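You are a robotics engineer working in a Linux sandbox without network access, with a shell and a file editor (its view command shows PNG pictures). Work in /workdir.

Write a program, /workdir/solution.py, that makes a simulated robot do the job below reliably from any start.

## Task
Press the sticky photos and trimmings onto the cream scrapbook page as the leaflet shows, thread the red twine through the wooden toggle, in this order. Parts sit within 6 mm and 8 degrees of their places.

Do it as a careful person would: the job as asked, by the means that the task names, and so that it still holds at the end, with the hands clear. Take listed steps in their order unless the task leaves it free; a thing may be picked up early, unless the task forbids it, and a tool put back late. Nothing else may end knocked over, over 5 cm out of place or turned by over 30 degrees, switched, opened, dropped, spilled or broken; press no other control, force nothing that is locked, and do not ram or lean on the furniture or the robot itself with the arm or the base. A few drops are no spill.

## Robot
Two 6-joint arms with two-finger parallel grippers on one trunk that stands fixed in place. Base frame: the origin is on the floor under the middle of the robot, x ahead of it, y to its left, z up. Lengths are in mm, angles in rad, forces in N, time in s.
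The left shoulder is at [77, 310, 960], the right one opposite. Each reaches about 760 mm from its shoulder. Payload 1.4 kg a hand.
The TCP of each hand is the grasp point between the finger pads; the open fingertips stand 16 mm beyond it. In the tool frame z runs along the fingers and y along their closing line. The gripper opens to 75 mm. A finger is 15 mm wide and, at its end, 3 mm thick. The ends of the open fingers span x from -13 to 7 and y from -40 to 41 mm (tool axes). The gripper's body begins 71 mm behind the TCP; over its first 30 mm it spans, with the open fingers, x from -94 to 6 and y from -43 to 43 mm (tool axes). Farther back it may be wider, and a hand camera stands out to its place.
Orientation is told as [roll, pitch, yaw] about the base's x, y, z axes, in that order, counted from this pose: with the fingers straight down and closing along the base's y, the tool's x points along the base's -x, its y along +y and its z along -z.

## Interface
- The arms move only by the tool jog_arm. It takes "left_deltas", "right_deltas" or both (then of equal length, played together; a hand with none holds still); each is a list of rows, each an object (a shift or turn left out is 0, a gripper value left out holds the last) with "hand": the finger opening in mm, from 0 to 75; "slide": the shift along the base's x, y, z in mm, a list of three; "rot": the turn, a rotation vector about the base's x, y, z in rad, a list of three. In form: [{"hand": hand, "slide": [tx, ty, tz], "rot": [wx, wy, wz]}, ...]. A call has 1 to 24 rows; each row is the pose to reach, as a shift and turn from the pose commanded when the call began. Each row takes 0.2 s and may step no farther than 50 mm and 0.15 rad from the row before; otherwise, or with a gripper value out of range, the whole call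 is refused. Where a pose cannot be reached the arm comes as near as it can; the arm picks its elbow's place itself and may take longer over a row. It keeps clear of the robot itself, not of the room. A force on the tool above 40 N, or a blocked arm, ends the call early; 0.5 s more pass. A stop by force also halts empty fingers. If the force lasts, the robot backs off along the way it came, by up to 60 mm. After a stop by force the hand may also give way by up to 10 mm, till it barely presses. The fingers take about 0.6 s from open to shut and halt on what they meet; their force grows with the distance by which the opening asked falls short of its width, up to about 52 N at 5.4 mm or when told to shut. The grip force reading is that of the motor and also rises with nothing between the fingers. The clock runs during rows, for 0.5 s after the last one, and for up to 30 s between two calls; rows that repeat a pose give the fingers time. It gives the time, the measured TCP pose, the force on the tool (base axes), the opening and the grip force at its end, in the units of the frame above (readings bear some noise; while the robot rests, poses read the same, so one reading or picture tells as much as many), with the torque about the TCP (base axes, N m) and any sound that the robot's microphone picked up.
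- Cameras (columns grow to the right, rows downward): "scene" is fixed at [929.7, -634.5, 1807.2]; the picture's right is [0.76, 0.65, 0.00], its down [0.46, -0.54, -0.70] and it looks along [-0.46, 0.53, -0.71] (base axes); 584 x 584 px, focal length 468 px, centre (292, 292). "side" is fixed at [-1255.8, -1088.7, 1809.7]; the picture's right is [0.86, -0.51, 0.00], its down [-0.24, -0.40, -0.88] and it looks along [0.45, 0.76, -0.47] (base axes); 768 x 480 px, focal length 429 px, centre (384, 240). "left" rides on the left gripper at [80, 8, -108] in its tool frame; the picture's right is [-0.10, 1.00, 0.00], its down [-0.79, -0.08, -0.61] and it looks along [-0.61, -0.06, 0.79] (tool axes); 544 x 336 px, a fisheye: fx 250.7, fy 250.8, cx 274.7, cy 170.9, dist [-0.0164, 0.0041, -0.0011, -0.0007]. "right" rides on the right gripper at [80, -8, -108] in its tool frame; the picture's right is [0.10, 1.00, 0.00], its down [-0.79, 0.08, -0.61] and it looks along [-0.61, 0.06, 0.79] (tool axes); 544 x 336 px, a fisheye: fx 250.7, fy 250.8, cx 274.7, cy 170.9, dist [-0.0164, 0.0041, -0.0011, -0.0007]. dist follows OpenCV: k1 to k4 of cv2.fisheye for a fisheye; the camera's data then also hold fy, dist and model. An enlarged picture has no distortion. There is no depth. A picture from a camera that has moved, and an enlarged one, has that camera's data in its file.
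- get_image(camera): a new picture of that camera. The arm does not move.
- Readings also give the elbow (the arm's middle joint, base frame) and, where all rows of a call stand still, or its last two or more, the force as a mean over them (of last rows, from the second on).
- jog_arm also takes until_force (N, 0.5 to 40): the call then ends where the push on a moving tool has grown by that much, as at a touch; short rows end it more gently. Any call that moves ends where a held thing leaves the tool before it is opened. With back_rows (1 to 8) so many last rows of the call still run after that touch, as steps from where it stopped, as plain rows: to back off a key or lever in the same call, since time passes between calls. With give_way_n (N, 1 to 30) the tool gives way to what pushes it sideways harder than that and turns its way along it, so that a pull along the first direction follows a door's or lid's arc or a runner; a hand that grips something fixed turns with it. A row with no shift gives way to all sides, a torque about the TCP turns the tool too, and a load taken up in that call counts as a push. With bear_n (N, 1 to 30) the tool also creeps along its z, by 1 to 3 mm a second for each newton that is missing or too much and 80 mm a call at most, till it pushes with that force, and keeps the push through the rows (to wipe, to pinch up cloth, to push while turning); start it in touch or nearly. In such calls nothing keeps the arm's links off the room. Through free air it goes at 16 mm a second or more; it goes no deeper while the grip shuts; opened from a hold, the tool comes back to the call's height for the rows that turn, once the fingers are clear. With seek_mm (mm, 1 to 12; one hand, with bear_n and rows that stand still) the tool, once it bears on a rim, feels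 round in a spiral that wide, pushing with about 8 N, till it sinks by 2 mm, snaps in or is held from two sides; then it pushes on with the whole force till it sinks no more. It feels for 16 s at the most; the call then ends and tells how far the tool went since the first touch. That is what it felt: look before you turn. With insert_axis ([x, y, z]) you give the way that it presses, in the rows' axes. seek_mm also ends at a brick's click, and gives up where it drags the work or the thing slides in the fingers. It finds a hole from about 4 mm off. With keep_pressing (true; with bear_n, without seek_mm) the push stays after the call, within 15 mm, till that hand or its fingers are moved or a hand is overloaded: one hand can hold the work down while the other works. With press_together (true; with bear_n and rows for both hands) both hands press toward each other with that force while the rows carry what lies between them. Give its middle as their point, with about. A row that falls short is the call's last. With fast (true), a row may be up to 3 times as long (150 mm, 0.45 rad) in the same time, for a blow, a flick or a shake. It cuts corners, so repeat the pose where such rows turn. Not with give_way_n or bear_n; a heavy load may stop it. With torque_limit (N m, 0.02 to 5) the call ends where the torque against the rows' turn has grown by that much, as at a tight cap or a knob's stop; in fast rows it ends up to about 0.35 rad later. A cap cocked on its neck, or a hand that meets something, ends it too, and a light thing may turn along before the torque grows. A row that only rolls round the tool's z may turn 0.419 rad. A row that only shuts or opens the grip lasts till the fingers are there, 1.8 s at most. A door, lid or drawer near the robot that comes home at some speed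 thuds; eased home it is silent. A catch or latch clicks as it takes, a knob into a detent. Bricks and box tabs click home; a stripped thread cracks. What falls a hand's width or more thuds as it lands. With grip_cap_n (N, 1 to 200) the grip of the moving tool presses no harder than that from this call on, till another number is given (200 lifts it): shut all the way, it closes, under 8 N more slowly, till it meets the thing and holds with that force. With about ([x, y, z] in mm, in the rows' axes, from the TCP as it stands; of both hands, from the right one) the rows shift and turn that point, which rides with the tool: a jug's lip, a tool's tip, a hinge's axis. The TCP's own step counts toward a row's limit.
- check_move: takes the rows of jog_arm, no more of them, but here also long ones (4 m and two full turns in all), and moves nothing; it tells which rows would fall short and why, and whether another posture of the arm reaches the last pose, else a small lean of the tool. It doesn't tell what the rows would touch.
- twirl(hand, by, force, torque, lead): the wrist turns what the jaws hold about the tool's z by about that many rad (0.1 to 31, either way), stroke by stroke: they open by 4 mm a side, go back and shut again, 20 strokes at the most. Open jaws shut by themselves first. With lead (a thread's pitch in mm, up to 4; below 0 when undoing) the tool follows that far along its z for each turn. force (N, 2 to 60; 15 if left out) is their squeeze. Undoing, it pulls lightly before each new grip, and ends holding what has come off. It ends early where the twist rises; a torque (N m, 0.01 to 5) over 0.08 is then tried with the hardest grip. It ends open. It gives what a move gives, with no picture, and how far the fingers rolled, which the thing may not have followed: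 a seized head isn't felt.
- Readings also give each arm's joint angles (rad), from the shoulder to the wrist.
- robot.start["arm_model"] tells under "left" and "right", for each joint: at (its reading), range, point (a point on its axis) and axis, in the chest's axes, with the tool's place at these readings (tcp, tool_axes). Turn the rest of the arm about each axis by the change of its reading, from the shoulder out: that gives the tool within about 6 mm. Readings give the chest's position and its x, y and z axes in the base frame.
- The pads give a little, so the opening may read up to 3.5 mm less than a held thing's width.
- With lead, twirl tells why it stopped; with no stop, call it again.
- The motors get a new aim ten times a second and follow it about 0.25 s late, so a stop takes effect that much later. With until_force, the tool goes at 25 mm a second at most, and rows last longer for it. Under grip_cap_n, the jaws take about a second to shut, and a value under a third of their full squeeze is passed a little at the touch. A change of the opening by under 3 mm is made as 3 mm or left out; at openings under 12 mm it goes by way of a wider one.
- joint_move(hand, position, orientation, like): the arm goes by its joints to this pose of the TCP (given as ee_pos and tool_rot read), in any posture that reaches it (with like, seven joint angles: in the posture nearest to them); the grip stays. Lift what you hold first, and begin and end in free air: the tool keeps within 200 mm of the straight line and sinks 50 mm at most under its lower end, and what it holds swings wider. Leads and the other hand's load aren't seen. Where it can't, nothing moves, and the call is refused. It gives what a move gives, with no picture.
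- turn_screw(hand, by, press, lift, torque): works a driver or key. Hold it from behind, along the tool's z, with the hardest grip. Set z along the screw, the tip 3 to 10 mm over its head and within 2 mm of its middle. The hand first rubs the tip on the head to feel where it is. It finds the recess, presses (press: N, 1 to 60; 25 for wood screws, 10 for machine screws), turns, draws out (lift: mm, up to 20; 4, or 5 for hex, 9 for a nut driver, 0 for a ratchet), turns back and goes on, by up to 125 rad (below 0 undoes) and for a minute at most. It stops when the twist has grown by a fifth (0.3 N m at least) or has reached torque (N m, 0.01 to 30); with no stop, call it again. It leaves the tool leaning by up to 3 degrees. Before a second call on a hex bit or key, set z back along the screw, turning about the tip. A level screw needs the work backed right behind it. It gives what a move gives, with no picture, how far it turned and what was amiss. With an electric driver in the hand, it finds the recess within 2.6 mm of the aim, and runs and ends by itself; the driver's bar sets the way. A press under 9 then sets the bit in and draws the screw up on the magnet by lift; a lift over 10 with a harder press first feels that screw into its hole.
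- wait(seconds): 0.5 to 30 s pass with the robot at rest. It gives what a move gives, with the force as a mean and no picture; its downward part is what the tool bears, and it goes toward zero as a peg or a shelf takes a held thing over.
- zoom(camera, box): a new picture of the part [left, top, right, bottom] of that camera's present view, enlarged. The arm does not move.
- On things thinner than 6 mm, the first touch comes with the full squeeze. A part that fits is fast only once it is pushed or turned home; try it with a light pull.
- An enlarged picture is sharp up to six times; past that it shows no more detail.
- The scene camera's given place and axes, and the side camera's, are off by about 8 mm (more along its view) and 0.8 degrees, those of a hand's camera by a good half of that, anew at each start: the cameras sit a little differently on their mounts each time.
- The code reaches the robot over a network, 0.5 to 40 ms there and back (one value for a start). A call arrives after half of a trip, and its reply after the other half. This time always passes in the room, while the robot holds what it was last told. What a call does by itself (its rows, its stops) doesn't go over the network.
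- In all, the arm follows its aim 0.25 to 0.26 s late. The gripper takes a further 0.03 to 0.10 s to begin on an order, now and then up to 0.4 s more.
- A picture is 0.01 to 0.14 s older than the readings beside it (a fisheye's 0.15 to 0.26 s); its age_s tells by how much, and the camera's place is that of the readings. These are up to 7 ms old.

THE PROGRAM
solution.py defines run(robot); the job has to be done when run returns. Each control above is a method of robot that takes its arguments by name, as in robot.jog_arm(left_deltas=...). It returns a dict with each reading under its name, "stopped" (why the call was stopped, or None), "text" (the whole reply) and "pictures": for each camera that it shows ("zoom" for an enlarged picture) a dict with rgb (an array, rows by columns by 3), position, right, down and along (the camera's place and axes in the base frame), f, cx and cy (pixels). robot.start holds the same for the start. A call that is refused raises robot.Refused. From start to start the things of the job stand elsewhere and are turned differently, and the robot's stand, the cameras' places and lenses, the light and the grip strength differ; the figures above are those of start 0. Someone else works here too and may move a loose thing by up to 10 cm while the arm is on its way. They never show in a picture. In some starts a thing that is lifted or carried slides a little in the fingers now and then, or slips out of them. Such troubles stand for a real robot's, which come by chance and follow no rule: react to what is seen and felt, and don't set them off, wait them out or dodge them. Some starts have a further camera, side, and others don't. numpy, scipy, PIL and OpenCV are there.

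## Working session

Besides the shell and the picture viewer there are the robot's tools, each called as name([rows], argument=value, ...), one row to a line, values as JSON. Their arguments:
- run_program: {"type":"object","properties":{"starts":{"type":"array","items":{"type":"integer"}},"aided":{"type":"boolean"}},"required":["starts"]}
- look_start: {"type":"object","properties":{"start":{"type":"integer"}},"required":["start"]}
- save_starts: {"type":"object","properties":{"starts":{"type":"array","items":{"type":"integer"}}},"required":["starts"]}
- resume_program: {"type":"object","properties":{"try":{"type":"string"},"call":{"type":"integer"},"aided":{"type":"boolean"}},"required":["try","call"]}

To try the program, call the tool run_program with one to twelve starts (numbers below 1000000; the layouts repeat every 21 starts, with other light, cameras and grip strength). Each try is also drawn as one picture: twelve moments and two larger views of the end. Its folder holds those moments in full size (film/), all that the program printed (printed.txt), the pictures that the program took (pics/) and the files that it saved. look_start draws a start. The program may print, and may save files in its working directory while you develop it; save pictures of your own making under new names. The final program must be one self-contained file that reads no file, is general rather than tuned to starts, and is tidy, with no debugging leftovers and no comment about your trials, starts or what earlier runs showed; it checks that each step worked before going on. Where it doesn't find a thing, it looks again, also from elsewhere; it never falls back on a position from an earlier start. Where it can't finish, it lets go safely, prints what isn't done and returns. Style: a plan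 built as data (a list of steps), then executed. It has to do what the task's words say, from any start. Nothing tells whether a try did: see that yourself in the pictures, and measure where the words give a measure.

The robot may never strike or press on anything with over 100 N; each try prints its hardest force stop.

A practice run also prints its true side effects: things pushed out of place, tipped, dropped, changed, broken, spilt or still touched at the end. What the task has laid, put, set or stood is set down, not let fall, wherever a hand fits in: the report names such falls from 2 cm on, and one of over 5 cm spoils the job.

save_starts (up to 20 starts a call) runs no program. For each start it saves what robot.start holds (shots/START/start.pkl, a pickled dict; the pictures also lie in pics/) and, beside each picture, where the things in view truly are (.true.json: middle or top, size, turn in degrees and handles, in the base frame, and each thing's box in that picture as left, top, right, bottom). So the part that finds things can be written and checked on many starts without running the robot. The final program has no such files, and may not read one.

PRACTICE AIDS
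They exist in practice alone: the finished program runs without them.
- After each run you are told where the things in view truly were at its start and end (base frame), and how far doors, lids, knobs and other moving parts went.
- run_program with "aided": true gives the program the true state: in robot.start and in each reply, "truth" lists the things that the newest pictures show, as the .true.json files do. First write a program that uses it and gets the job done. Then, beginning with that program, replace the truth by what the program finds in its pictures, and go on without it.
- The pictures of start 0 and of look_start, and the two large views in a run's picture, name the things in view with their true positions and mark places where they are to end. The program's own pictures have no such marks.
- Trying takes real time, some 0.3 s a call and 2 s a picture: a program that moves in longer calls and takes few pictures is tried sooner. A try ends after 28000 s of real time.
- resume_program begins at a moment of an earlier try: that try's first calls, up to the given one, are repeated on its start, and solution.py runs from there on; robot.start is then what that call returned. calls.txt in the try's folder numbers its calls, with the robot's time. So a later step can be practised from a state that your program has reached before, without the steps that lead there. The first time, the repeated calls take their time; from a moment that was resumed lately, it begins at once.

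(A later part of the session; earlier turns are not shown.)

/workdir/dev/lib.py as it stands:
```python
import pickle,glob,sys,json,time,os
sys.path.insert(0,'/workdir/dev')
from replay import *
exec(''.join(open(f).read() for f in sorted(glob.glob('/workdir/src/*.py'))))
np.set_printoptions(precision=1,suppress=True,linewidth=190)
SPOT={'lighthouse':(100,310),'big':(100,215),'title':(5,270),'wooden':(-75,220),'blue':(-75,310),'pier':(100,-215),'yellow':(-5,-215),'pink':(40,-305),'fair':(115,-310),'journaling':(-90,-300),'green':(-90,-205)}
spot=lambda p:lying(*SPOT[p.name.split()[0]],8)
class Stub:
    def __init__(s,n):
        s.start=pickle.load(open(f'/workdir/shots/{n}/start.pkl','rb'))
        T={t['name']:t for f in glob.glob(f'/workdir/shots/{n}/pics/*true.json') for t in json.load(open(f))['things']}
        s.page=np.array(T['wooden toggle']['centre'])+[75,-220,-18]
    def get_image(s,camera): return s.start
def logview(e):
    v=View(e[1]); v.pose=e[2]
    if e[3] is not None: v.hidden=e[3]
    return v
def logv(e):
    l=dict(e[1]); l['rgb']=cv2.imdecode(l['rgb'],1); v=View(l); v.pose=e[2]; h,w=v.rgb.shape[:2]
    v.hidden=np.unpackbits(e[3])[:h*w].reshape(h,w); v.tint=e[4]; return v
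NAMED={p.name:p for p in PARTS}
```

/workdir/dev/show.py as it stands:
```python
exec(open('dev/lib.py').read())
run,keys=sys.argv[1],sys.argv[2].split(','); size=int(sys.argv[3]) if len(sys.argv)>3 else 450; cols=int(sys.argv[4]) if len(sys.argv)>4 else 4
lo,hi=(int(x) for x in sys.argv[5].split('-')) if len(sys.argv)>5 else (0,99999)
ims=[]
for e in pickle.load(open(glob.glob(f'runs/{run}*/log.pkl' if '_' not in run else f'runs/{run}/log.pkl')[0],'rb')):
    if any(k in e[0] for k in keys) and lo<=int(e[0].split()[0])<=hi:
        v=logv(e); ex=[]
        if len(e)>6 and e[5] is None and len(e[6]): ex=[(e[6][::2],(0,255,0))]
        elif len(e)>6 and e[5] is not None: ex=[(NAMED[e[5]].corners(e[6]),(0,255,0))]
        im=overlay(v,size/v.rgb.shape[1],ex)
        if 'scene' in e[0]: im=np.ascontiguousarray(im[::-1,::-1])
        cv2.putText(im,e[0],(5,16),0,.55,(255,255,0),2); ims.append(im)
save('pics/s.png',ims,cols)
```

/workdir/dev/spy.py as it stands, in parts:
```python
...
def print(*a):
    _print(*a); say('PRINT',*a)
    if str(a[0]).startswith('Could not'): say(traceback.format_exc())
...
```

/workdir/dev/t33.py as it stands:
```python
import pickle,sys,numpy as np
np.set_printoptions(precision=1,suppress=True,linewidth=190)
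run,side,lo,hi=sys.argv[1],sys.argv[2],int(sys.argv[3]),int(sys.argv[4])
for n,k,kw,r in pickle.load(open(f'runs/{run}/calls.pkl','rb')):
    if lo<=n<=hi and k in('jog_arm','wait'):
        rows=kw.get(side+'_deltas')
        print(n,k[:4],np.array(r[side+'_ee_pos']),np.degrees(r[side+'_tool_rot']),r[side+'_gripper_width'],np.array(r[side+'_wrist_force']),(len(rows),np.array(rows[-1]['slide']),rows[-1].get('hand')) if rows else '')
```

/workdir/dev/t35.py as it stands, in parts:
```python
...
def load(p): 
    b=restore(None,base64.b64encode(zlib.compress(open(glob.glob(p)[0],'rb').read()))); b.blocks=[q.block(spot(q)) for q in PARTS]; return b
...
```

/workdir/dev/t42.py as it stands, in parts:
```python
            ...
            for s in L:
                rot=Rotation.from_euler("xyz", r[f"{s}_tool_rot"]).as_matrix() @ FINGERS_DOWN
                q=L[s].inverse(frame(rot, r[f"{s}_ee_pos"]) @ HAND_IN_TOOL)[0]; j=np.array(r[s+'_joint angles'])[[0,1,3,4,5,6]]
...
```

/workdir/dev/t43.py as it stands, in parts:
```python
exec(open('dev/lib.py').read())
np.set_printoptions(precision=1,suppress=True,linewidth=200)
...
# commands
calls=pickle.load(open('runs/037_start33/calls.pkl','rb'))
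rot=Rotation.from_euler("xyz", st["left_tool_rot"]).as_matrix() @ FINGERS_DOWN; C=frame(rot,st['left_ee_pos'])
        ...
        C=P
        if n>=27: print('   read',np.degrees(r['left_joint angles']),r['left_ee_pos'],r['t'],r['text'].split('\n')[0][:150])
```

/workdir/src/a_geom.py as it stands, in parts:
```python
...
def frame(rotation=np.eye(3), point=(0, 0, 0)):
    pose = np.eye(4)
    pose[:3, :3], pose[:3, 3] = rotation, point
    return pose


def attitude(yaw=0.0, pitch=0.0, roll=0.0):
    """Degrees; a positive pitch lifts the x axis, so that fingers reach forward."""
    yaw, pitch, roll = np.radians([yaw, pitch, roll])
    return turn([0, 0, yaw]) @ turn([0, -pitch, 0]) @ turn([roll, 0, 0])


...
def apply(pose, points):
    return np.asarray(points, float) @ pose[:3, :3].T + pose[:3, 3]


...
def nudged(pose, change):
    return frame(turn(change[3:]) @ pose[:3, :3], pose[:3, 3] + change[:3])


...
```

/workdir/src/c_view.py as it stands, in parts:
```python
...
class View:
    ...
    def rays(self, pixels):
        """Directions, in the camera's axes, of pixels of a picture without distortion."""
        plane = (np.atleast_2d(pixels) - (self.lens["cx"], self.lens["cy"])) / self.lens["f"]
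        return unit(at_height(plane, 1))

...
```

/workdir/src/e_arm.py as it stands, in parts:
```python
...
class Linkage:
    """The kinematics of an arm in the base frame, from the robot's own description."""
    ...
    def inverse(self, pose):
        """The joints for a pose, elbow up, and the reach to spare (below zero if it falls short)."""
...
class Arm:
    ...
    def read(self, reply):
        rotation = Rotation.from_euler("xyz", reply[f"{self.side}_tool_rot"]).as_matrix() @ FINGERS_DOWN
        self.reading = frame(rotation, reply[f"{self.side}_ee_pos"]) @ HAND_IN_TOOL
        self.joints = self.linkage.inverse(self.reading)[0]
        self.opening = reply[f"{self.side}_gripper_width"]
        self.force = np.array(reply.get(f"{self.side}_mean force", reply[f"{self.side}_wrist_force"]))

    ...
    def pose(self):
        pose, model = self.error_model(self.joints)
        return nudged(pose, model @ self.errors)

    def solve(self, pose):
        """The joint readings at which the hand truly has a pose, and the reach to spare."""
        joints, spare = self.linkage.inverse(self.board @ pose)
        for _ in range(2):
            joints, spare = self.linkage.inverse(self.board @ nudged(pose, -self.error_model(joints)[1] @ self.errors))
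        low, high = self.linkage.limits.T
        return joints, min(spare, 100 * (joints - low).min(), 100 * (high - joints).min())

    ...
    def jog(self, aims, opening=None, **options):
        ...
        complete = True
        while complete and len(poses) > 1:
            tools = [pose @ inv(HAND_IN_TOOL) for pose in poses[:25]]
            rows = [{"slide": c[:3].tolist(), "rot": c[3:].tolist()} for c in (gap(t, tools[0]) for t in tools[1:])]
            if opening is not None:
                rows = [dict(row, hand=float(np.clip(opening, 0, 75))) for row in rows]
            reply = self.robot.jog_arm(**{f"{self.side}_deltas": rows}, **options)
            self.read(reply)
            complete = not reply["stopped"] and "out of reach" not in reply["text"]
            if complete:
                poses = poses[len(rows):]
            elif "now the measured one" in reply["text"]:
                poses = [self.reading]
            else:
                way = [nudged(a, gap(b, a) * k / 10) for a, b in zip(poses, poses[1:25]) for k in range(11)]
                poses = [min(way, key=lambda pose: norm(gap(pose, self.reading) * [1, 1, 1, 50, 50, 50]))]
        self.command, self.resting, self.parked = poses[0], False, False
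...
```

```bash
cd /workdir && cat > dev/t44.py <<'E'
exec(open('dev/lib.py').read())
import os
np.set_printoptions(precision=1,suppress=True,linewidth=200)
rows=[]
for d in sorted(glob.glob('runs/%s'%sys.argv[1])):
    if not os.path.exists(d+'/calls.pkl'): continue
    st=pickle.load(open(d+'/start.pkl','rb')); L={s:Linkage(st,s) for s in('left','right')}
    P=lambda r,s:frame(Rotation.from_euler("xyz", r[f"{s}_tool_rot"]).as_matrix() @ FINGERS_DOWN,r[s+'_ee_pos'])
    C={s:P(st,s) for s in L}
    for n,k,kw,r in pickle.load(open(d+'/calls.pkl','rb')):
        for s in L:
            if s+'_deltas' in kw:
                row=kw[s+'_deltas'][-1]; C[s]=nudged(C[s],np.r_[row['slide'],row['rot']])
                if r['stopped'] or 'out of reach' in r['text']: C[s]=P(r,s); print(d[5:],n,(r['stopped'] or r['text'])[:100].replace('\n',' ')); continue
                q,sp=L[s].inverse(C[s]@HAND_IN_TOOL); j=np.array(r[s+'_joint angles'])[[0,1,3,4,5,6]]
                rows.append((sp,np.degrees(j-q)[2],d[5:],n))
a=np.array([r[:2] for r in rows])
for lo,hi in((-99,0),(0,2),(2,4),(4,6),(6,8),(8,11),(11,15),(15,25),(25,999)):
    m=(a[:,0]>=lo)&(a[:,0]<hi)
    if m.any(): print(lo,hi,m.sum(),np.percentile(a[m,1],[0,5,50,95,100]))
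print([(round(r[0],1),round(r[1],1),*r[2:]) for r in rows if r[0]<4][:40])
E
python dev/t44.py '03[457]_*' | cut -c1-1500
```

```text
034_start15 631 t: 681.8 left_ee_pos: [434.9, 65.3, 785.5] left_tool_rot: [0.021, 0.08, -0.208] left_wrist_force: [0
034_start15 635 t: 686.1 left_ee_pos: [434.3, 67.2, 780.6] left_tool_rot: [0.028, 0.08, -0.208] left_wrist_force: [-
034_start15 693 t: 744.4 left_ee_pos: [390.8, 71.9, 781.9] left_tool_rot: [0.033, 0.065, 0.052] left_wrist_force: [1
034_start15 699 t: 748.0 left_ee_pos: [389.7, 72.3, 787.7] left_tool_rot: [0.037, 0.072, 0.052] left_wrist_force: [-
034_start17 647 t: 694.3 left_ee_pos: [378.7, -32.7, 785.7] left_tool_rot: [0.002, -0.091, -0.065] left_wrist_force:
034_start17 648 t: 695.0 left_ee_pos: [378.7, -32.8, 785.7] left_tool_rot: [0.002, -0.091, -0.065] left_wrist_force:
034_start17 649 t: 695.8 left_ee_pos: [378.6, -32.8, 785.8] left_tool_rot: [0.002, -0.091, -0.065] left_wrist_force:
034_start17 654 t: 697.7 left_ee_pos: [378.6, -32.8, 785.8] left_tool_rot: [0.002, -0.091, -0.065] left_wrist_force:
034_start17 655 t: 698.4 left_ee_pos: [378.5, -32.9, 785.8] left_tool_rot: [0.002, -0.091, -0.065] left_wrist_force:
034_start17 656 t: 699.2 left_ee_pos: [378.5, -32.9, 785.9] left_tool_rot: [0.002, -0.091, -0.065] left_wrist_force:
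034_start17 657 t: 699.9 left_ee_pos: [378.5, -32.9, 785.9] left_tool_rot: [0.002, -0.091, -0.067] left_wrist_force:
034_start17 658 t: 700.7 left_ee_pos: [378.5, -32.9, 785.9] left_tool_rot: [0.002, -0.091, -0.067] left_wrist_force:
034_start17 663 t: 702.6 left_ee_pos: [378.4, -33.0, 786.0] left_tool_rot: [0.002, -0.091, -0.067] left_wrist_force:
034_start17 664 t: 703.4 left_ee_pos: [378.4, -33.0, 786.0] left_tool_rot: [0.002, -0.091, -0.067] left_wrist_force:
034_start17 668 t: 707.5 left_ee_pos: [378.0, -32.9, 784.5] left_tool_rot: [0.0, -0.092, -0.068] left_wrist_force: [
034_start17 669 t: 708.3 left_ee_pos: [378.0, -33.0, 784.5] left_tool_rot: [0.0, -0.092, -0.068] left_wrist_force: [
034_start17 725 t: 765.8 left_ee_pos: [327.8, 81.1, 909.0] left_tool_rot: [0.004, -0.241, -1.634] left_wrist_force: 
034_start17 730 t: 767.7 left_ee_pos: [327.8, 81.0, 909.0] left_tool_rot: [0.004, -0.241, -1.634] left_wrist_force: 
034_start17 731 t: 768.5 left_ee_pos: [327.8, 81.0, 909.0] left_tool_rot: [0.004, -0.241, -1.634] left_wrist_force: 
034_start17 732 t: 769.2 left_ee_pos: [327.9, 80.9, 909.0] left_tool_rot: [0.004, -0.241, -1.634] left_wrist_force: 
034_start17 734 t: 771.5 left_ee_pos: [327.9, 80.8, 909.0] left_tool_rot: [0.004, -0.24, -1.636] left_wrist_force: [
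034_start17 778 t: 820.2 left_ee_pos: [325.7, 94.3, 906.2] left_tool_rot: [0.009, -0.264, -1.587] left_wrist_force: 
034_start17 779 t: 820.9 left_ee_pos: [325.8, 94.3, 906.2] left_tool_rot: [0.009, -0.262, -1.587] left_wrist_force: 
034_start2 666 t: 716.3 left_ee_pos: [414.3, -32.3, 784.4] left_tool_rot: [0.01, -0.094, -0.056] left_wrist_force: 
034_start2 667 t: 717.4 left_ee_pos: [414.2, -32.3, 784.4] left_tool_rot: [0.01, -0.094, -0.056] left_wrist_force: 
034_start2 668 t: 718.6 left_ee_pos: [414.2, -32.4, 784.5] left_tool_rot: [0.01, -0.094, -0.056] left_wrist_force: 
034_start2 669 t: 719.8 left_ee_pos: [414.1, -32.4, 784.5] left_tool_rot: [0.01, -0.094, -0.056] left_wrist_force: 
034_start2 674 t: 721.8 left_ee_pos: [417.0, -34.0, 788.7] left_tool_rot: [0.005, -0.101, -0.054] left_wrist_force:
034_start2 675 t: 722.5 left_ee_pos: [417.1, -34.0, 788.7] left_tool_rot: [0.005, -0.101, -0.054] left_wrist_force:
034_start2 676 t: 723.3 left_ee_pos: [417.3, -34.1, 788.7] left_tool_rot: [0.004, -0.101, -0.054] left_wrist_force:
034_start2 678 t: 725.7 left_ee_pos: [421.6, -37.4, 800.8] left_tool_rot: [-0.005, -0.112, -0.051] left_wrist_force
034_start2 679 t: 726.5 left_ee_pos: [421.3, -37.0, 800.2] left_tool_rot: [-0.003, -0.112, -0.049] left_wrist_force
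034_start9 387 stopped in row 8 (left hand): the held thing left the tool; the commanded pose is now the measured o
035_start10 140 stopped in row 8 (left hand): the held thing left the tool; the commanded pose is now the measured o
035_start12 227 stopped in row 3 (right hand): the held thing left the tool; the commanded pose is now the measured 
035_start12 482 stopped in row 9 (right hand): the held thing left the tool; the commanded pose is now the measured 
037_start33 431 stopped in row 3 (right hand): the force on the tool passed its limit at 40 N (the readings are from
-99 0 1 [4.2 4.2 4.2 4.2 4.2]
0 2 3 [-3.3 -3.1 -1.   1.4  1.7]
2 4 11 [-3.3 -2.9  0.3  1.2  1.3]
4 6 15 [-2.6 -2.2  1.3  2.7  2.9]
6 8 27 [-0.5 -0.4  0.5  2.5  2.8]
8 11 139 [-3.  -1.5  0.4  2.1  3. ]
11 15 462 [-2.8 -1.3  0.2  1.7  4.3]
15 25 1685 [-4.5 -1.4  0.1  1.7  4.2]
25 999 6206 [-5.1 -1.3 -0.   1.   4.2]
[(np.float64(2.2), np.float64(-2.5), '034_start15', 349), (np.float64(2.9), np.float64(-1.9), '035_start11', 628), (np.float64(0.0), np.float64(1.7), '035_start11', 633), (np.float64(3.8), np.float64(1.2), '035_start13', 507), (np.float64(2.9), np.float64(0.5), '037_start30', 522), (np.float64(2.4), np.float64(-3.3), '037_start30', 526), (np.float64(1.4), np.float64(-3.3), '037_start33', 40), (np.float64(3.0), np.float64(0.9), '037_start33', 418), (np.float64(3.5), np.float64(-1.9), '037_start33', 420), (np.float64(3.6), np.float64(-0.6), '037_start33', 424), (np.float64(3.6), np.float64(0.3), '037_start33', 426), (np.float64(3.4), np.float64(0.7), '037_start33', 428), (np.float64(-0.0), np.float64(4.2), '037_start33', 432), (np.float64(2.9), np.float64(1.3), '037_start36', 409), (np.float64(0.7), np.float64(-1.0), '037_start36', 629)]
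```

```bash
cd /workdir && grep -n -A14 "PRINT Could" runs/037_start22/trace.txt | cut -c1-200 | head -40; awk '$1>=440 && $1<=485' runs/037_start22/trace.txt | cut -c1-200 | grep -v "^ *File\|^    " | head -20
```

```text
112: 473   505 PRINT Could not press the title banner onto the page: the way is out of the right arm's reach
113- 473   505 Traceback (most recent call last):
114-  File "solution.py", line 1688, in run
115-    step.action(*step.arguments)
116-    ~~~~~~~~~~~^^^^^^^^^^^^^^^^^
117-  File "solution.py", line 1740, in g
118-    r=f(*a,**k); after(r,*a,**k); return r
119-  File "solution.py", line 1363, in stick
120-    if self.press(part) and part.sits(self.where[part], FAIR):
121-       ~~~~~~~~~~^^^^^^
122-  File "solution.py", line 1347, in press
123-    self.use(arm).travel(at_level(hand, HOVER_Z), 0)
124-    ~~~~~~~~~~~~~~~~~~~~^^^^^^^^^^^^^^^^^^^^^^^^^^^^
125-  File "solution.py", line 998, in travel
126-    if not self.move(pose, opening=opening):
--
135: 473   505 PRINT Could not press the title banner onto the page: the way is out of the right arm's reach
136- 473   505 Traceback (most recent call last):
137-  File "solution.py", line 1688, in run
138-    step.action(*step.arguments)
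139-    ~~~~~~~~~~~^^^^^^^^^^^^^^^^^
140-  File "solution.py", line 1740, in g
141-    r=f(*a,**k); after(r,*a,**k); return r
142-  File "solution.py", line 1363, in stick
143-    if self.press(part) and part.sits(self.where[part], FAIR):
144-       ~~~~~~~~~~^^^^^^
145-  File "solution.py", line 1347, in press
146-    self.use(arm).travel(at_level(hand, HOVER_Z), 0)
147-    ~~~~~~~~~~~~~~~~~~~~^^^^^^^^^^^^^^^^^^^^^^^^^^^^
148-  File "solution.py", line 998, in travel
149-    if not self.move(pose, opening=opening):
--
158: 473   505 PRINT Could not press the title banner onto the page: the way is out of the right arm's reach
159- 473   505 Traceback (most recent call last):
160-  File "solution.py", line 1688, in run
161-    step.action(*step.arguments)
162-    ~~~~~~~~~~~^^^^^^^^^^^^^^^^^
163-  File "solution.py", line 1740, in g
164-    r=f(*a,**k); after(r,*a,**k); return r
165-  File "solution.py", line 1363, in stick
 443   472   rest title banner [-115.2   58.5    2.1   -0.3    0.1] true [-115.   59.    5.    0.    0.]
 443   472 route title banner right hand [  0.   0.   1. -90.   0.] to [106.   0.   2.   0.   0.] lean 10 14
 448   481   rest title banner [-115.2   58.5    2.    -0.4    0. ] true [-115.   59.    5.    0.    0.]
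 453   487   pick True open 33.6 miss [ 1.1 -1.5  0.4]
 458   494   look right [72.3 73.1 58.6 51.6 77.1 76.3 96.4] [107.    1.4  30.3 -90.5  10.6]
 459   494   held title banner [107.4   2.1  29.   -0.3  10. ] moved [ 0.1 -0.8  0.   0.1  0.7 -0. ] true [107.   5.  32.   0.  11.]
 462   496 NOT LOCATED right [105.3  -0.2  11.2 -90.2  10.4]
 462   496   look right [74.6 93.3 85.3 17.2 75.6 72.8 94.6] [105.3  -0.2  11.2 -90.2  10.4]
 463   496   held title banner [105.8   0.4   9.5   0.   10.2] moved [ 0.2 -0.1 -0.3 -0.2 -0.4 -0.1] true [105.   3.  14.   0.  10.]
 468   502   set True open 45.5
 473   505   rest title banner [106.8   1.3   2.2  -0.1   0.1] true [107.   2.   5.   0.   0.]
 473   505 PRINT Could not press the title banner onto the page: the way is out of the right arm's reach
 473   505 Traceback (most recent call last):
 473   505 PRINT Could not press the title banner onto the page: the way is out of the right arm's reach
 473   505 Traceback (most recent call last):
 473   505 PRINT Could not press the title banner onto the page: the way is out of the right arm's reach
 473   505 Traceback (most recent call last):
 474   510 PRINT Not done: press the title banner onto the page; press the wooden toggle onto the page; press the blue button onto the page; press the green button onto the page; check the page before
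```

```bash
cd /workdir && awk '/REVIEWED/{f=1} f' runs/037_start27/trace.txt | grep -v "^ *File\|^    \|Traceback\|^Failed\|^$\|^[a-z_]*\.Failed" | cut -c1-210 | head -90
```

```text
 560   582 REVIEWED [('lighthouse', array([-2.,  0.,  0.,  0.])), ('pier', array([1., 0., 0., 0.])), ('wheel', array([ 2.,  0., -0.,  0.])), ('fair', array([-2.,  1.,  0.,  0.])), ('journaling', array([-1.,  1.
 564   587   strands [213] [ 65.9 467.1  -9.   65.5 500.2  -9. ]
 568   590   strands [212] [ 65.3 467.1  -9.   65.1 500.   -9. ]
 578   596   end (52, array([ 66.4, 466.3, -13.3,  90.5, 464.8,  -3.4, 115.2, 463.3,  -7.1])) exp [ 65.3 467.1  -9.  118.1 463.4  -9. ]
 586   605   pinch [106.5 464.   -9.3  -3.8  15. ] got [107.2 463.3  -9.6  -3.8  15.1] 0.0 [-0.3  0.2 -0.2]
 586   605 took left [107.2 463.3  -9.6  -3.8  15.1] [-40.4   0.3   7.1  -7.6   0.6   8.8] (array([117., 482.,  -9.]), np.float64(-3.0), array([ 66., 499.,  66., 465., 159., 472., 157., 496.]))
 587   607   att [ -5.  -5. -30.]
 599   624   end None exp [-51.2  88.7  23.  -18.7  87.1  27.3]
 599   624   see False [-9.2 84.  20.  -4.8 30. ] tip in hand [-40.4   0.3   7.1] way [98.2 -1.5 19.1] tip in hole [31.5  4.1  8.3]
 605   627   end None exp [-49.5  91.2  22.3 -17.   89.5  26.6]
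 605   627   see False [-9.3 84.  19.8 -4.9 29.9] tip in hand [-40.4   0.3   7.1] way [98.2 -1.5 19.1] tip in hole [31.2  4.3  8.1]
 611   630   end None exp [-49.6  91.2  22.1 -17.1  89.6  26.4]
 611   630   see False [-9.4 84.  19.6 -4.9 29.9] tip in hand [-40.4   0.3   7.1] way [98.2 -1.5 19.1] tip in hole [31.   4.3  7.9]
 611   630 PRINT Could not put the twine's tip through the toggle: the twine's tip does not go through the toggle
<run_path>.Failed: the twine's tip does not go through the toggle
 620   644   strands [116, 35, 7] [ 38.6 128.5   7.  -32.2  55.7   7. ]
 624   646   strands [117, 21, 13, 7] [ 38.9 128.4   7.  -32.3  55.4   7. ]
 632   652   end (55, array([-31.5,  54.9,   2.6, -26.1,  80.7,   8.4,  -3.5,  90. ,   9.5])) exp [-32.3  55.4   7.   -5.   90.9   7. ]
 642   662   pinch [-15.7  89.7   9.9  11.   15. ] got [-16.1  89.2  12.3  11.1  15.1] 0.0 [-0.1 -0.2  0.1]
 642   662 took right [-16.1  89.2  12.3  11.1  15.1] [-23.5 -30.7  -3.8  -8.4  -1.7  -1.1] (array([ 14., 134.,   7.]), np.float64(11.0), array([-20.,  53., -20.,  53.,  34., 228.,  34., 228.]))
 643   664   att [-45.   0.   0.]
 654   677   end (39, array([-42.2,  70.5,   4.3, -35.3,  83.7,  15.7, -26.4,  98.2,  23.8])) exp [-53.9  86.7  14.2 -22.7  96.6  16.9]
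 654   677   see False [-16.3  92.6  17.9 -44.6   0.1] tip in hand [-23.5 -30.7  -3.8] way [47.3 87.8  7.2] tip in hole [26.1  0.4  0.1]
 661   680   end (34, array([-45.9,  72. ,   8.1, -36.5,  82.9,  17.5, -26.9,  94.8,  22.6])) exp [-54.6  87.3  14.1 -23.4  97.3  16.8]
 661   680   see False [-16.4  92.4  17.9 -44.6   0.1] tip in hand [-23.5 -30.7  -3.8] way [47.3 87.8  7.2] tip in hole [26.   0.1  0.2]
 667   683   end (34, array([-46.4,  72.5,   9.6, -36.9,  83.5,  18.8, -28.1,  95.5,  25. ])) exp [-54.7  87.1  14.1 -23.6  97.1  16.8]
 667   683   see False [-16.5  92.2  17.9 -44.6   0.1] tip in hand [-23.5 -30.7  -3.8] way [47.3 87.8  7.2] tip in hole [25.9  0.   0.1]
 667   683 PRINT Could not put the twine's tip through the toggle: the twine's tip does not go through the toggle
<run_path>.Failed: the twine's tip does not go through the toggle
 676   697   strands [105, 65] [ 78.1  40.3   7.  -19.6  20.3   7. ]
 680   700   strands [141, 72, 63, 7] [-33.   22.3   7.   98.6 -16.7   7. ]
 689   707   end (136, array([-38.9,  31.5,  28.4,   9.7,   6.7, -11.7,  50. , -29.5, -50.7])) exp [-33.   22.3   7.   16.6   9.1   7. ]
 699   718   pinch [ -7.9  18.1   9.9 -28.9  15. ] got [ -6.9  18.5  11.9 -28.7  15. ] 0.0 [0.5 0.6 0.9]
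 699   718 took right [ -6.9  18.5  11.9 -28.7  15. ] [-28.9  -3.9  24.8  -8.3  -1.1  -0.8] (array([ 2.,  1., 12.]), np.float64(17.0), array([-26., -12.,  23., -32.,  36., -19., -25.,  43.]))
 700   719   att [-30. -30.  30.]
 710   730   end None exp [-54.3  86.3  22.1 -22.3  85.4  14.3]
 710   730   see False [-17.1  82.3  19.7 -30.3  41.5] tip in hand [-28.9  -3.9  24.8] way [ 63.1  10.1 -76.9] tip in hole [26.5 -1.   8.3]
 716   733   end None exp [-55.1  86.1  22.3 -23.1  85.2  14.5]
 716   733   see False [-17.3  82.3  19.5 -30.4  41.6] tip in hand [-28.9  -3.9  24.8] way [ 63.1  10.1 -76.9] tip in hole [26.6 -1.   8. ]
 722   736   end None exp [-55.3  86.2  22.  -23.3  85.3  14.3]
 722   736   see False [-17.4  82.3  19.4 -30.5  41.6] tip in hand [-28.9  -3.9  24.8] way [ 63.1  10.1 -76.9] tip in hole [26.4 -1.1  7.9]
 722   736 PRINT Could not put the twine's tip through the toggle: the twine's tip does not go through the toggle
<run_path>.Failed: the twine's tip does not go through the toggle
 728   748 PRINT Not done: put the twine's tip through the toggle; feed the twine through the toggle; check the finished page; check the twine; take the hands away
```

```bash
cd /workdir && python dev/show.py 037_start27 "end,strands" 400 4 560-611
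```

```text
(no output)
```

View /workdir/pics/s.png

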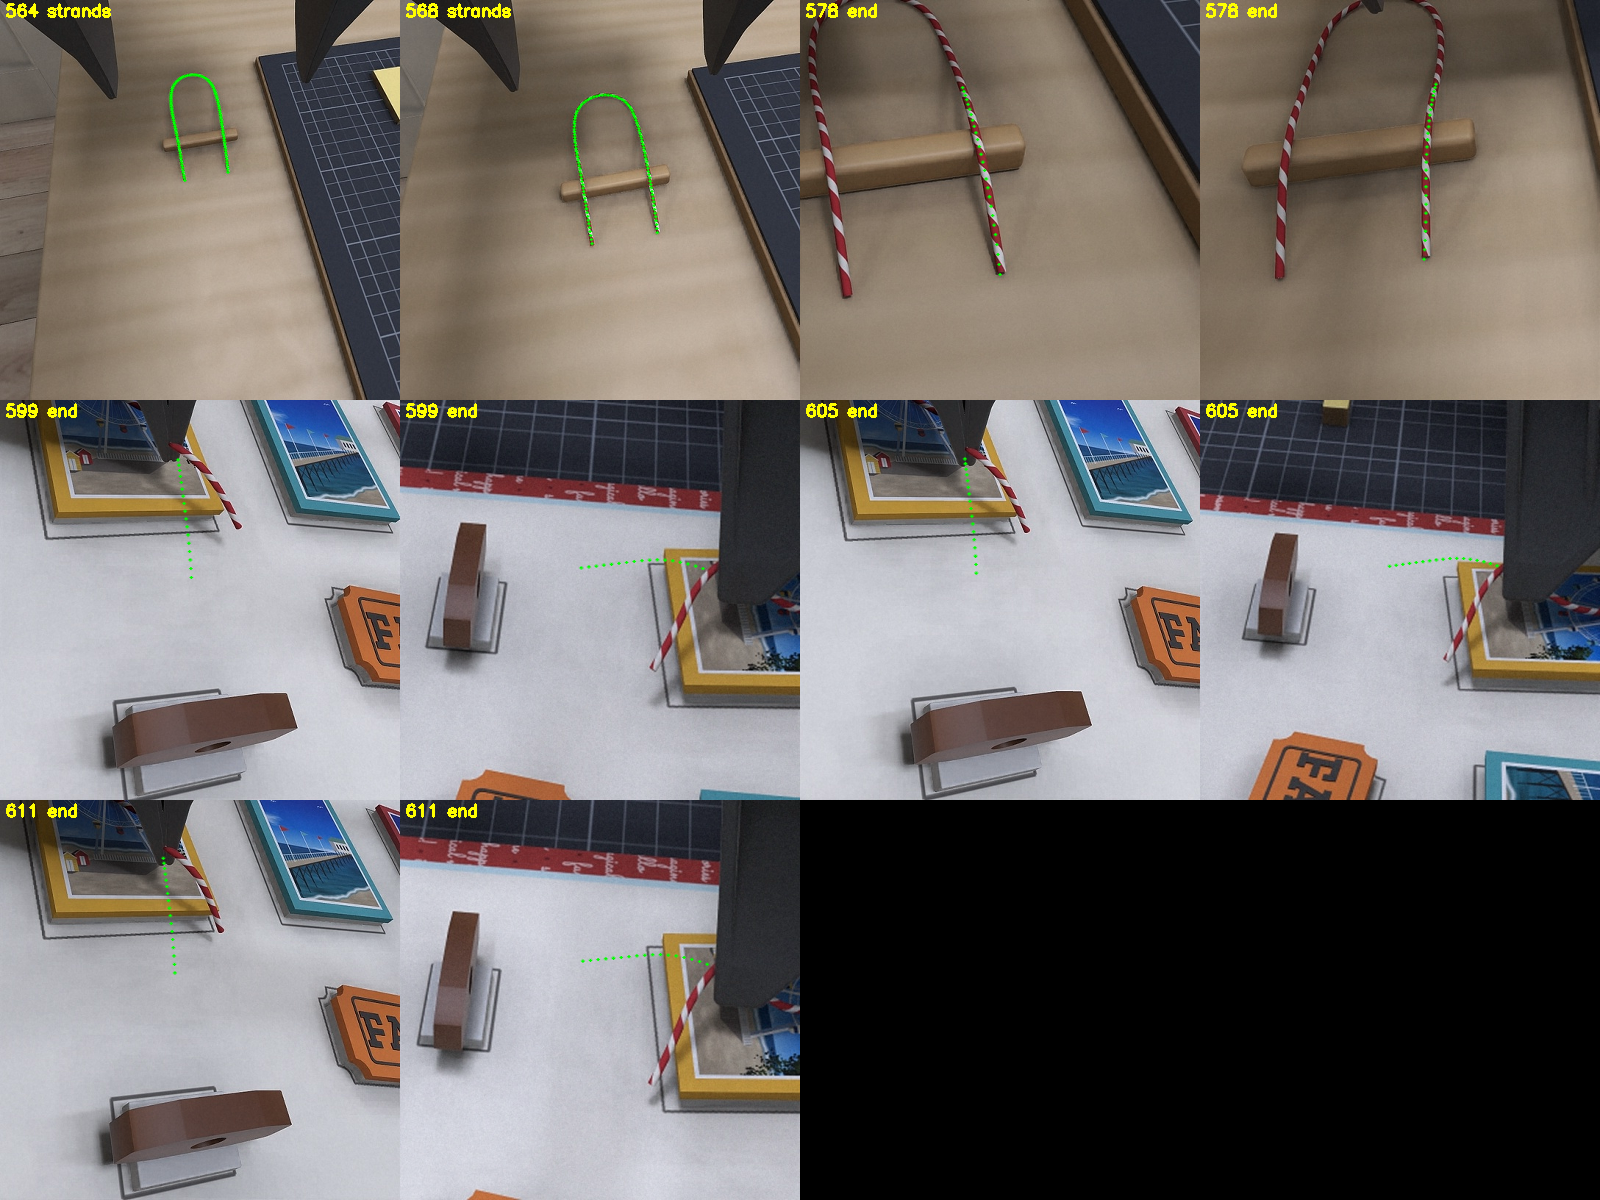

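```bash
cd /workdir && cat dev/lib.py | head -50; cat > dev/t45.py <<'E'
exec(open('dev/lib.py').read())
np.set_printoptions(precision=1,suppress=True,linewidth=200)
L=[e for e in pickle.load(open('runs/037_start27/log.pkl','rb')) if e[0]=='599 end']
V=[logv(e) for e in L]
def tri(pa,pb):
    A=np.zeros((3,3));b=np.zeros(3)
    for v,p in zip(V,(pa,pb)):
        r=v.pose[:3,:3]@v.rays(np.array(p)*v.rgb.shape[1]/400)[0]; M=np.eye(3)-np.outer(r,r); A+=M; b+=M@v.pose[:3,3]
    return np.linalg.solve(A,b)
hand=frame(attitude(-5,5,-30),(-9.2,84,20))
for pa,pb in(((238,127),(253,268)),((172,47),(313,165))):
    P=tri(pa,pb); print(P,apply(inv(hand),P))
E
python dev/t45.py;  awk '/REVIEWED/{f=1} f' runs/037_start24/trace.txt | grep -v "^ *File\|^    \|Traceback\|^Failed\|^$\|^[a-z_<>]*\.Failed" | cut -c1-190 | head -40
```

```text
import pickle,glob,sys,json,time,os
sys.path.insert(0,'/workdir/dev')
from replay import *
exec(''.join(open(f).read() for f in sorted(glob.glob('/workdir/src/*.py'))))
np.set_printoptions(precision=1,suppress=True,linewidth=190)
SPOT={'lighthouse':(100,310),'big':(100,215),'title':(5,270),'wooden':(-75,220),'blue':(-75,310),'pier':(100,-215),'yellow':(-5,-215),'pink':(40,-305),'fair':(115,-310),'journaling':(-90,-300),'green':(-90,-205)}
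spot=lambda p:lying(*SPOT[p.name.split()[0]],8)
class Stub:
    def __init__(s,n):
        s.start=pickle.load(open(f'/workdir/shots/{n}/start.pkl','rb'))
        T={t['name']:t for f in glob.glob(f'/workdir/shots/{n}/pics/*true.json') for t in json.load(open(f))['things']}
        s.page=np.array(T['wooden toggle']['centre'])+[75,-220,-18]
    def get_image(s,camera): return s.start
def logview(e):
    v=View(e[1]); v.pose=e[2]
    if e[3] is not None: v.hidden=e[3]
    return v
def logv(e):
    l=dict(e[1]); l['rgb']=cv2.imdecode(l['rgb'],1); v=View(l); v.pose=e[2]; h,w=v.rgb.shape[:2]
    v.hidden=np.unpackbits(e[3])[:h*w].reshape(h,w); v.tint=e[4]; return v
NAMED={p.name:p for p in PARTS}
[-66.3 101.3  22.6] [-58.    6.8  12.8]
[-79.8  78.1   5.4] [-70.8  -6.2 -13.3]
 619   646 REVIEWED [('lighthouse', array([-1.,  0.,  0.,  0.])), ('pier', array([0., 0., 0., 0.])), ('wheel', array([ 1.,  2., -0.,  0.])), ('fair', array([0., 2., 0., 0.])), ('journaling',
 623   651   strands [207] [ 71.6 466.4  -9.   65.5 500.3  -9. ]
 627   653   strands [212] [ 64.9 466.6  -9.   64.6 499.5  -9. ]
 636   659   end (52, array([ 66.4, 466.2, -12.8,  90.5, 464.9,  -3.3, 115. , 463.5,  -7. ])) exp [ 64.9 466.6  -9.  117.7 463.1  -9. ]
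 660   684   pinch [106.4 464.1  -9.2  -3.7  20. ] got [107.7 464.7  -8.9  -3.7  20.4] 0.0 [1.6 0.  0. ]
 660   684 took left [107.7 464.7  -8.9  -3.7  20.4] [-40.1  -1.1  10.7  -7.5  -0.7   9.2] (array([118., 483.,  -8.]), np.float64(4.0), array([ 66., 498.,  72., 453., 159., 475., 157., 499.]
 661   686   att [  5. -10. -20.]
 670   703   look right [97.3 97.3 48.6 41.8 97.1 97.1 96.8] [ -64.6 -102.5  180.3   89.5   16.1]
 673   703   end (20, array([-41.7,  96.4,  21.8, -32.4,  96.1,  24.9, -23.9,  94.4,  26.4])) exp [-50.3  90.6  22.4 -18.1  93.3  26.5]
 673   703   see True [-7.1 93.3 18.9  5.1 22. ] tip in hand [-33.1   3.7  11.4] way [ 96.4 -26.4  -1.7] tip in hole [37.7  9.1  8.4]
 673   703   att [ 15.  -5. -20.]
 682   712   end None exp [-64.2  88.7  18.1 -39.7  90.4  21.3]
 682   712   see False [-28.8  90.9  11.2  15.1  21.1] tip in hand [-33.1   3.7  11.4] way [ 96.4 -26.4  -1.7] tip in hole [15.8  0.7  3.5]
 682   712   lined False [15.8  0.7  3.5]
 682   712   inserted False [-28.8  90.9  11.2  15.1  21.1] (array([  5., 143.,  10.]), np.float64(31.0), array([-34.,  77., -23.,  62.,  30., 241.,  30., 241.])) [-79.  88.  12.   0.   0.]
 690   717   end None exp [-59.9  89.3  17.6 -35.3  91.   20.7]
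 690   717   see False [-26.2  89.8  11.4  15.   20.5] tip in hand [-33.1   3.7  11.4] way [ 96.4 -26.4  -1.7] tip in hole [18.1 -0.8  3.9]
 696   720   end None exp [-60.8  88.1  17.9 -36.2  89.8  21. ]
 696   720   see False [-26.3  89.6  11.5  15.   20.5] tip in hand [-33.1   3.7  11.4] way [ 96.4 -26.4  -1.7] tip in hole [18.2 -0.8  4. ]
 696   720 PRINT Could not put the twine's tip through the toggle: the twine's tip does not go through the toggle
 706   733   strands [100, 54, 11] [ 21.9 127.9   7.  -41.5  57.    7. ]
 710   736   strands [101, 69, 34, 16] [ 22.5 128.1   7.  -41.6  56.6   7. ]
 718   741   end (56, array([-40.7,  57. ,   2.1, -35.3,  80.6,  15.5, -16.5,  97.4,  10.1])) exp [-41.7  56.9   7.  -13.7  99.2   7. ]
 731   754   pinch [-25.9  89.7   9.9  41.7  15. ] got [-25.9  88.6  11.1  41.7  14.9] 0.5 [-0.8 -0.2  0.2]
 731   754 took right [-25.9  88.6  11.1  41.7  14.9] [-33.4 -13.7  -0.5  -6.    0.6   7.7] (array([  5., 141.,   7.]), np.float64(19.0), array([-40.,  57., -40.,  57.,  30., 240.,  30., 240
 732   756   att [-40.  -5. -10.]
 744   770   end (28, array([-51.2,  88.2,  16.7, -38.7,  90.3,  22. , -27.7,  90.2,  28.6])) exp [-51.3  89.7  20.1 -20.8  84.6  28.1]
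 744   770   see True [-18.2  80.5  21.3 -39.5  11.2] tip in hand [-30.5 -14.7  -5.5] way [58.3 62.3 52.1] tip in hole [27.8 -1.1  1.7]
 744   770   att [-45.  -5. -10.]
 753   778   end (28, array([-64.8,  86.3,  11.5, -51.9,  87.5,  17.3, -40.6,  86.3,  24.1])) exp [-65.7  87.9  12.4 -38.7  85.9  26.5]
 753   778   see True [-32.6  76.1  17.4 -45.4  11.4] tip in hand [-30.3 -15.1  -6.6] way [58.  63.1 51.5] tip in hole [14.  -2.6 -3. ]
 766   790   end (28, array([-65.6,  88.9,  13.8, -52.7,  90. ,  19.5, -41.8,  89.1,  26.6])) exp [-66.1  88.7  14.2 -38.4  86.9  28.9]
 766   790   see True [-33.9  79.3  20.5 -44.8  11.3] tip in hand [-29.6 -14.6  -7.7] way [58.4 62.1 52.2] tip in hole [13.4 -0.1 -1. ]
 779   802   end (29, array([-66.7,  88. ,  11.9, -54.1,  89.1,  17.6, -42.4,  87.8,  24.7])) exp [-66.7  88.1  12.3 -39.4  86.2  27.7]
 779   802   see True [-35.   78.7  19.7 -45.1  11.3] tip in hand [-29.5 -14.9  -8.5] way [58.9 62.7 51.1] tip in hole [12.2 -1.  -2.7]
 793   815   end (29, array([-66.5,  88. ,  14. , -53.9,  89.1,  19.6, -42.4,  88.3,  27.2])) exp [-67.   88.2  14.1 -39.6  86.5  29.6]
 793   815   see True [-35.2  79.   22.  -45.1  11.4] tip in hand [-29.  -14.8  -9.1] way [57.6 62.9 52.2] tip in hole [12.4 -1.1 -0.7]
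 798   821   lined True [ 6.6 -0.4  0.3]
 807   829   end (11, array([-92.8,  86.2,   5. , -88.3,  86.2,   6.9, -83.9,  87.2,   8.8])) exp [-93.   86.3   4.6 -83.8  87.7   9.3]
 807   829   inserted True [-61.   77.2  13.4 -44.6  11.3] (array([-23., 111.,   9.]), np.float64(21.0), array([-93.,  87., -43.,  69.,  15., 195.,  15., 195.])) [-79.  88.  12.   0.   0.]
```

```bash
cd /workdir && for r in runs/03[457]_start*; do echo "$(basename $r) $(grep -m1 ' took ' $r/trace.txt | awk '{print $4}') $(grep -m1 ' att ' $r/trace.txt | cut -c12-) $(grep -m1 '  see ' $r/trace.txt | sed 's/.*see \([A-Za-z]*\).*tip in hand/\1/; s/tip in hole.*//')"; done 2>/dev/null | grep att
```

```text
034_start15 left   att [-15.   0.   0.] False [-39.2  -0.9   8.2] way [97.8 -0.7 21.1] 
034_start17 left   att [ 0. -5.  0.] True [-39.9  -2.7   5. ] way [95.4 11.6 27.8] 
034_start2 left   att [ 0. -5.  0.] True [-39.9  -2.3   3.9] way [95.6 10.2 27.3] 
034_start3 left   att [  5. -10. -20.] False [-39.6  -0.2  10. ] way [99.6 -0.8  9.1] 
034_start6 left   att [  0.  -5. -20.] True [-40.8   1.2   4.3] way [95.  -4.9 30.8] 
035_start11 left   att [  5. -15. -10.] True [-39.8  -0.1  12.7] way [99.8 -0.9  6.9] 
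035_start12 left   att [  5. -10. -20.] True [-40.2   1.3   8.3] way [98.5 -7.1 15.5] 
035_start13 left   att [  0. -10.   0.] True [-39.8  -1.7   7.7] way [96.5  4.8 25.9] 
035_start14 left   att [  5. -10. -20.] True [-43.6   3.8   2.2] way [ 93.6 -15.3  31.6] 
035_start17 left   att [-5.  0.  0.] True [-38.6 -10.7  11.3] way [93.  35.5  9. ] 
035_start18 left   att [  5. -10. -10.] True [-39.8   0.5   9.4] way [99.  -3.3 13.7] 
035_start19 left   att [  0. -10. -10.] True [-39.2  -0.9  15.3] way [99.9  1.1  3.4] 
035_start28 left   att [  0. -10. -10.] True [-39.7  -4.5  12.4] way [97.8 11.1 17.7] 
035_start8 left   att [ 0. -5.  0.] True [-40.2  -1.3   6.6] way [95.4  4.4 29.7] 
035_start9 left   att [ 0. -5.  0.] True [-40.4  -2.1   6.4] way [96.9  8.9 23. ] 
037_start10 left   att [ 0. -5.  0.] True [-40.1  -3.8   5.9] way [95.9 13.4 25. ] 
037_start16 left   att [  0. -10. -10.] True [-39.5  -0.4  11.9] way [99.8 -0.3  6.7] 
037_start24 left   att [  5. -10. -20.] True [-33.1   3.7  11.4] way [ 96.4 -26.4  -1.7] 
037_start27 left   att [ -5.  -5. -30.] False [-40.4   0.3   7.1] way [98.2 -1.5 19.1] 
037_start30 left   att [ 0. -5.  0.] True [-40.3  -2.8   4.5] way [96.3 11.2 24.7] 
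037_start36 left   att [ 0. -5.  0.] True [-39.7  -3.3   5.7] way [95.7 12.4 26.3] 
```

```bash
cd /workdir && sed -i 's/np.array(p)\*v.rgb/(400-np.array(p))*v.rgb/' dev/t45.py && python dev/t45.py; python dev/show.py 037_start24 "end" 400 4 636-700; python dev/t33.py 037_start27 left 584 600; python dev/t33.py 037_start24 left 636 662
```

```text
[-31.1  62.4  14.5] [-20.3 -18.4 -14.9]
[-16.7  88.9  28.2] [-7.1 -0.8  9.8]
584 jog_ [550.2 241.6 761.5] [ -0.8 -16.7  -2.7] 16.4 [0.5 0.2 0.5] (4, array([ -0.1,  -1.1, -10.2]), None)
585 wait [550.1 241.6 761.4] [ -0.8 -16.7  -2.7] 16.4 [-0.1 -0.2  0.5] 
586 jog_ [550.7 241.2 760.6] [ -0.9 -17.   -2.7] 0.0 [-1.5 -0.8 -0.1] (4, array([ 4.2, -0.8,  8.9]), 0.0)
587 jog_ [550.3 241.3 806.3] [ -0.9 -17.2  -2.7] 0.0 [-0.4  0.8  0. ] (7, array([ 3.4, -0.7, 55.8]), None)
588 jog_ [467.4 -25.8 808.6] [-22.9  -9.2  -3.3] 0.0 [0.3 0.  0.8] (24, array([ -88. , -271. ,  -12.3]), None)
589 jog_ [ 433.4 -138.7  813.7] [-32.3  -6.4  -4.1] 0.0 [ 0.2 -1.1 -0.1] (11, array([ -37.4, -110.2,    2.5]), None)
590 wait [ 433.2 -138.6  813.3] [-32.3  -6.4  -4.1] 0.0 [ 0.  -0.6 -0.4] 
591 wait [ 433.2 -138.6  813.3] [-32.3  -6.4  -4.1] 0.0 [ 0.7 -0.1 -0.2] 
592 jog_ [ 432.5 -138.7  796.4] [-32.2  -6.3  -4.1] 0.0 [ 0.2 -0.2 -0.1] (4, array([ -1.3,   1.2, -21.7]), None)
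593 wait [ 432.4 -138.7  796.3] [-32.2  -6.3  -4.1] 0.0 [ 1.  -0.8 -0.1] 
594 jog_ [ 431.9 -138.6  795.7] [-32.2  -6.3  -4.1] 0.0 [-0.3  0.4  0.9] 
595 wait [ 431.9 -138.6  795.6] [-32.2  -6.2  -4.1] 0.0 [0.3 0.2 0.8] 
600 jog_ [ 431.8 -138.6  795.5] [-32.2  -6.2  -4.1] 0.0 [ 0.3 -0.7  0.1] 
637 jog_ [599.6 294.3 784. ] [ -0.9 -18.4   0.4] 57.0 [-3.3  0.7  0.4] (3, array([ -4.3,  30.6, -28.1]), 16.0)
638 wait [598.7 293.  781. ] [ -0.9 -18.2   0.2] 42.1 [-3.6  0.2  0.4] 
639 wait [599.2 293.  781.7] [ -0.9 -18.4   0.1] 27.0 [ 2.6 -0.4  0.5] 
640 wait [598.1 293.9 780.5] [ -0.8 -18.1   0.2] 18.1 [-0.7 -0.5  0.1] 
641 wait [598.  293.5 780.5] [ -0.8 -18.1   0.2] 15.1 [ 0.2 -0.4  0.4] 
642 wait [598.  293.5 780.5] [ -0.8 -18.1   0.2] 15.1 [-0.1 -0.8  0. ] 
644 jog_ [600.5 293.6 769.6] [ -0.9 -18.5   0.2] 15.1 [0.4 0.2 0.5] (3, array([ -0.2,  -1.1, -16.6]), None)
645 wait [600.3 293.5 769.2] [ -0.8 -18.5   0.2] 15.1 [-0.5 -0.1 -0.9] 
646 wait [600.3 293.5 769.1] [ -0.9 -18.5   0.2] 15.1 [0.7 0.8 0.5] 
647 jog_ [598.4 292.7 763.7] [ -0.8 -18.3   0.1] 15.1 [-0.9  0.8 -0.6] (2, array([ 2.2, -0.3,  6.5]), None)
648 wait [598.5 293.4 764. ] [ -0.8 -18.4   0.2] 15.1 [-0.3  0.1  0.5] 
649 wait [598.5 293.4 764. ] [ -0.8 -18.4   0.2] 15.1 [ 0.4  0.  -0.6] 
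650 jog_ [600.1 293.9 769.2] [ -0.8 -18.4   0.2] 15.1 [ 2.9 -0.7 -0.8] (2, array([1.8, 1.1, 4.3]), None)
651 wait [599.9 293.7 768.9] [ -0.8 -18.4   0.2] 15.1 [ 0.2 -0.3  0.3] 
652 wait [599.9 293.7 768.9] [ -0.8 -18.4   0.2] 15.1 [ 0.6  0.3 -0.4] 
653 jog_ [599.4 293.2 767.8] [ -0.8 -18.6   0.1] 15.1 [ 3.7  0.1 -0.7] (2, array([ 0.6, -1. ,  3.6]), None)
654 wait [599.2 292.9 767.4] [ -0.8 -18.5   0.1] 15.1 [ 2.5 -0.1 -0.4] 
655 wait [599.2 292.9 767.4] [ -0.8 -18.5   0.1] 15.1 [ 3.2 -0.7 -0.4] 
656 jog_ [599.3 294.5 759.1] [ -0.8 -18.6   0.2] 15.1 [-0.8  0.2  0.2] (4, array([ -6.2,   1.8, -25.9]), None)
657 wait [599.2 294.5 759. ] [ -0.8 -18.6   0.2] 15.1 [-0.6  0.1  0.9] 
658 jog_ [599.2 292.8 758. ] [ -0.8 -18.5   0.1] 15.1 [-2.6  0.3 -0.1] (2, array([ 1.6, -2.1,  2.1]), None)
659 wait [599.2 292.8 757.9] [ -0.8 -18.5   0.1] 15.1 [-2.3 -0.9  0.6] 
660 jog_ [599.9 293.5 756.8] [ -0.8 -18.7   0.2] 0.0 [ 1.5 -0.8  0.7] (4, array([2.6, 0.6, 7.1]), 0.0)
661 jog_ [598.6 293.2 797.5] [ -0.8 -18.1   0.2] 0.0 [-0.2 -0.1 -0.7] (7, array([ 4. ,  0.7, 55.1]), None)
662 jog_ [515.3  30.7 799.1] [-13.4 -10.    6.2] 0.0 [-4.9  1.3  0.7] (24, array([ -88.1, -266.9,  -15.1]), None)
```

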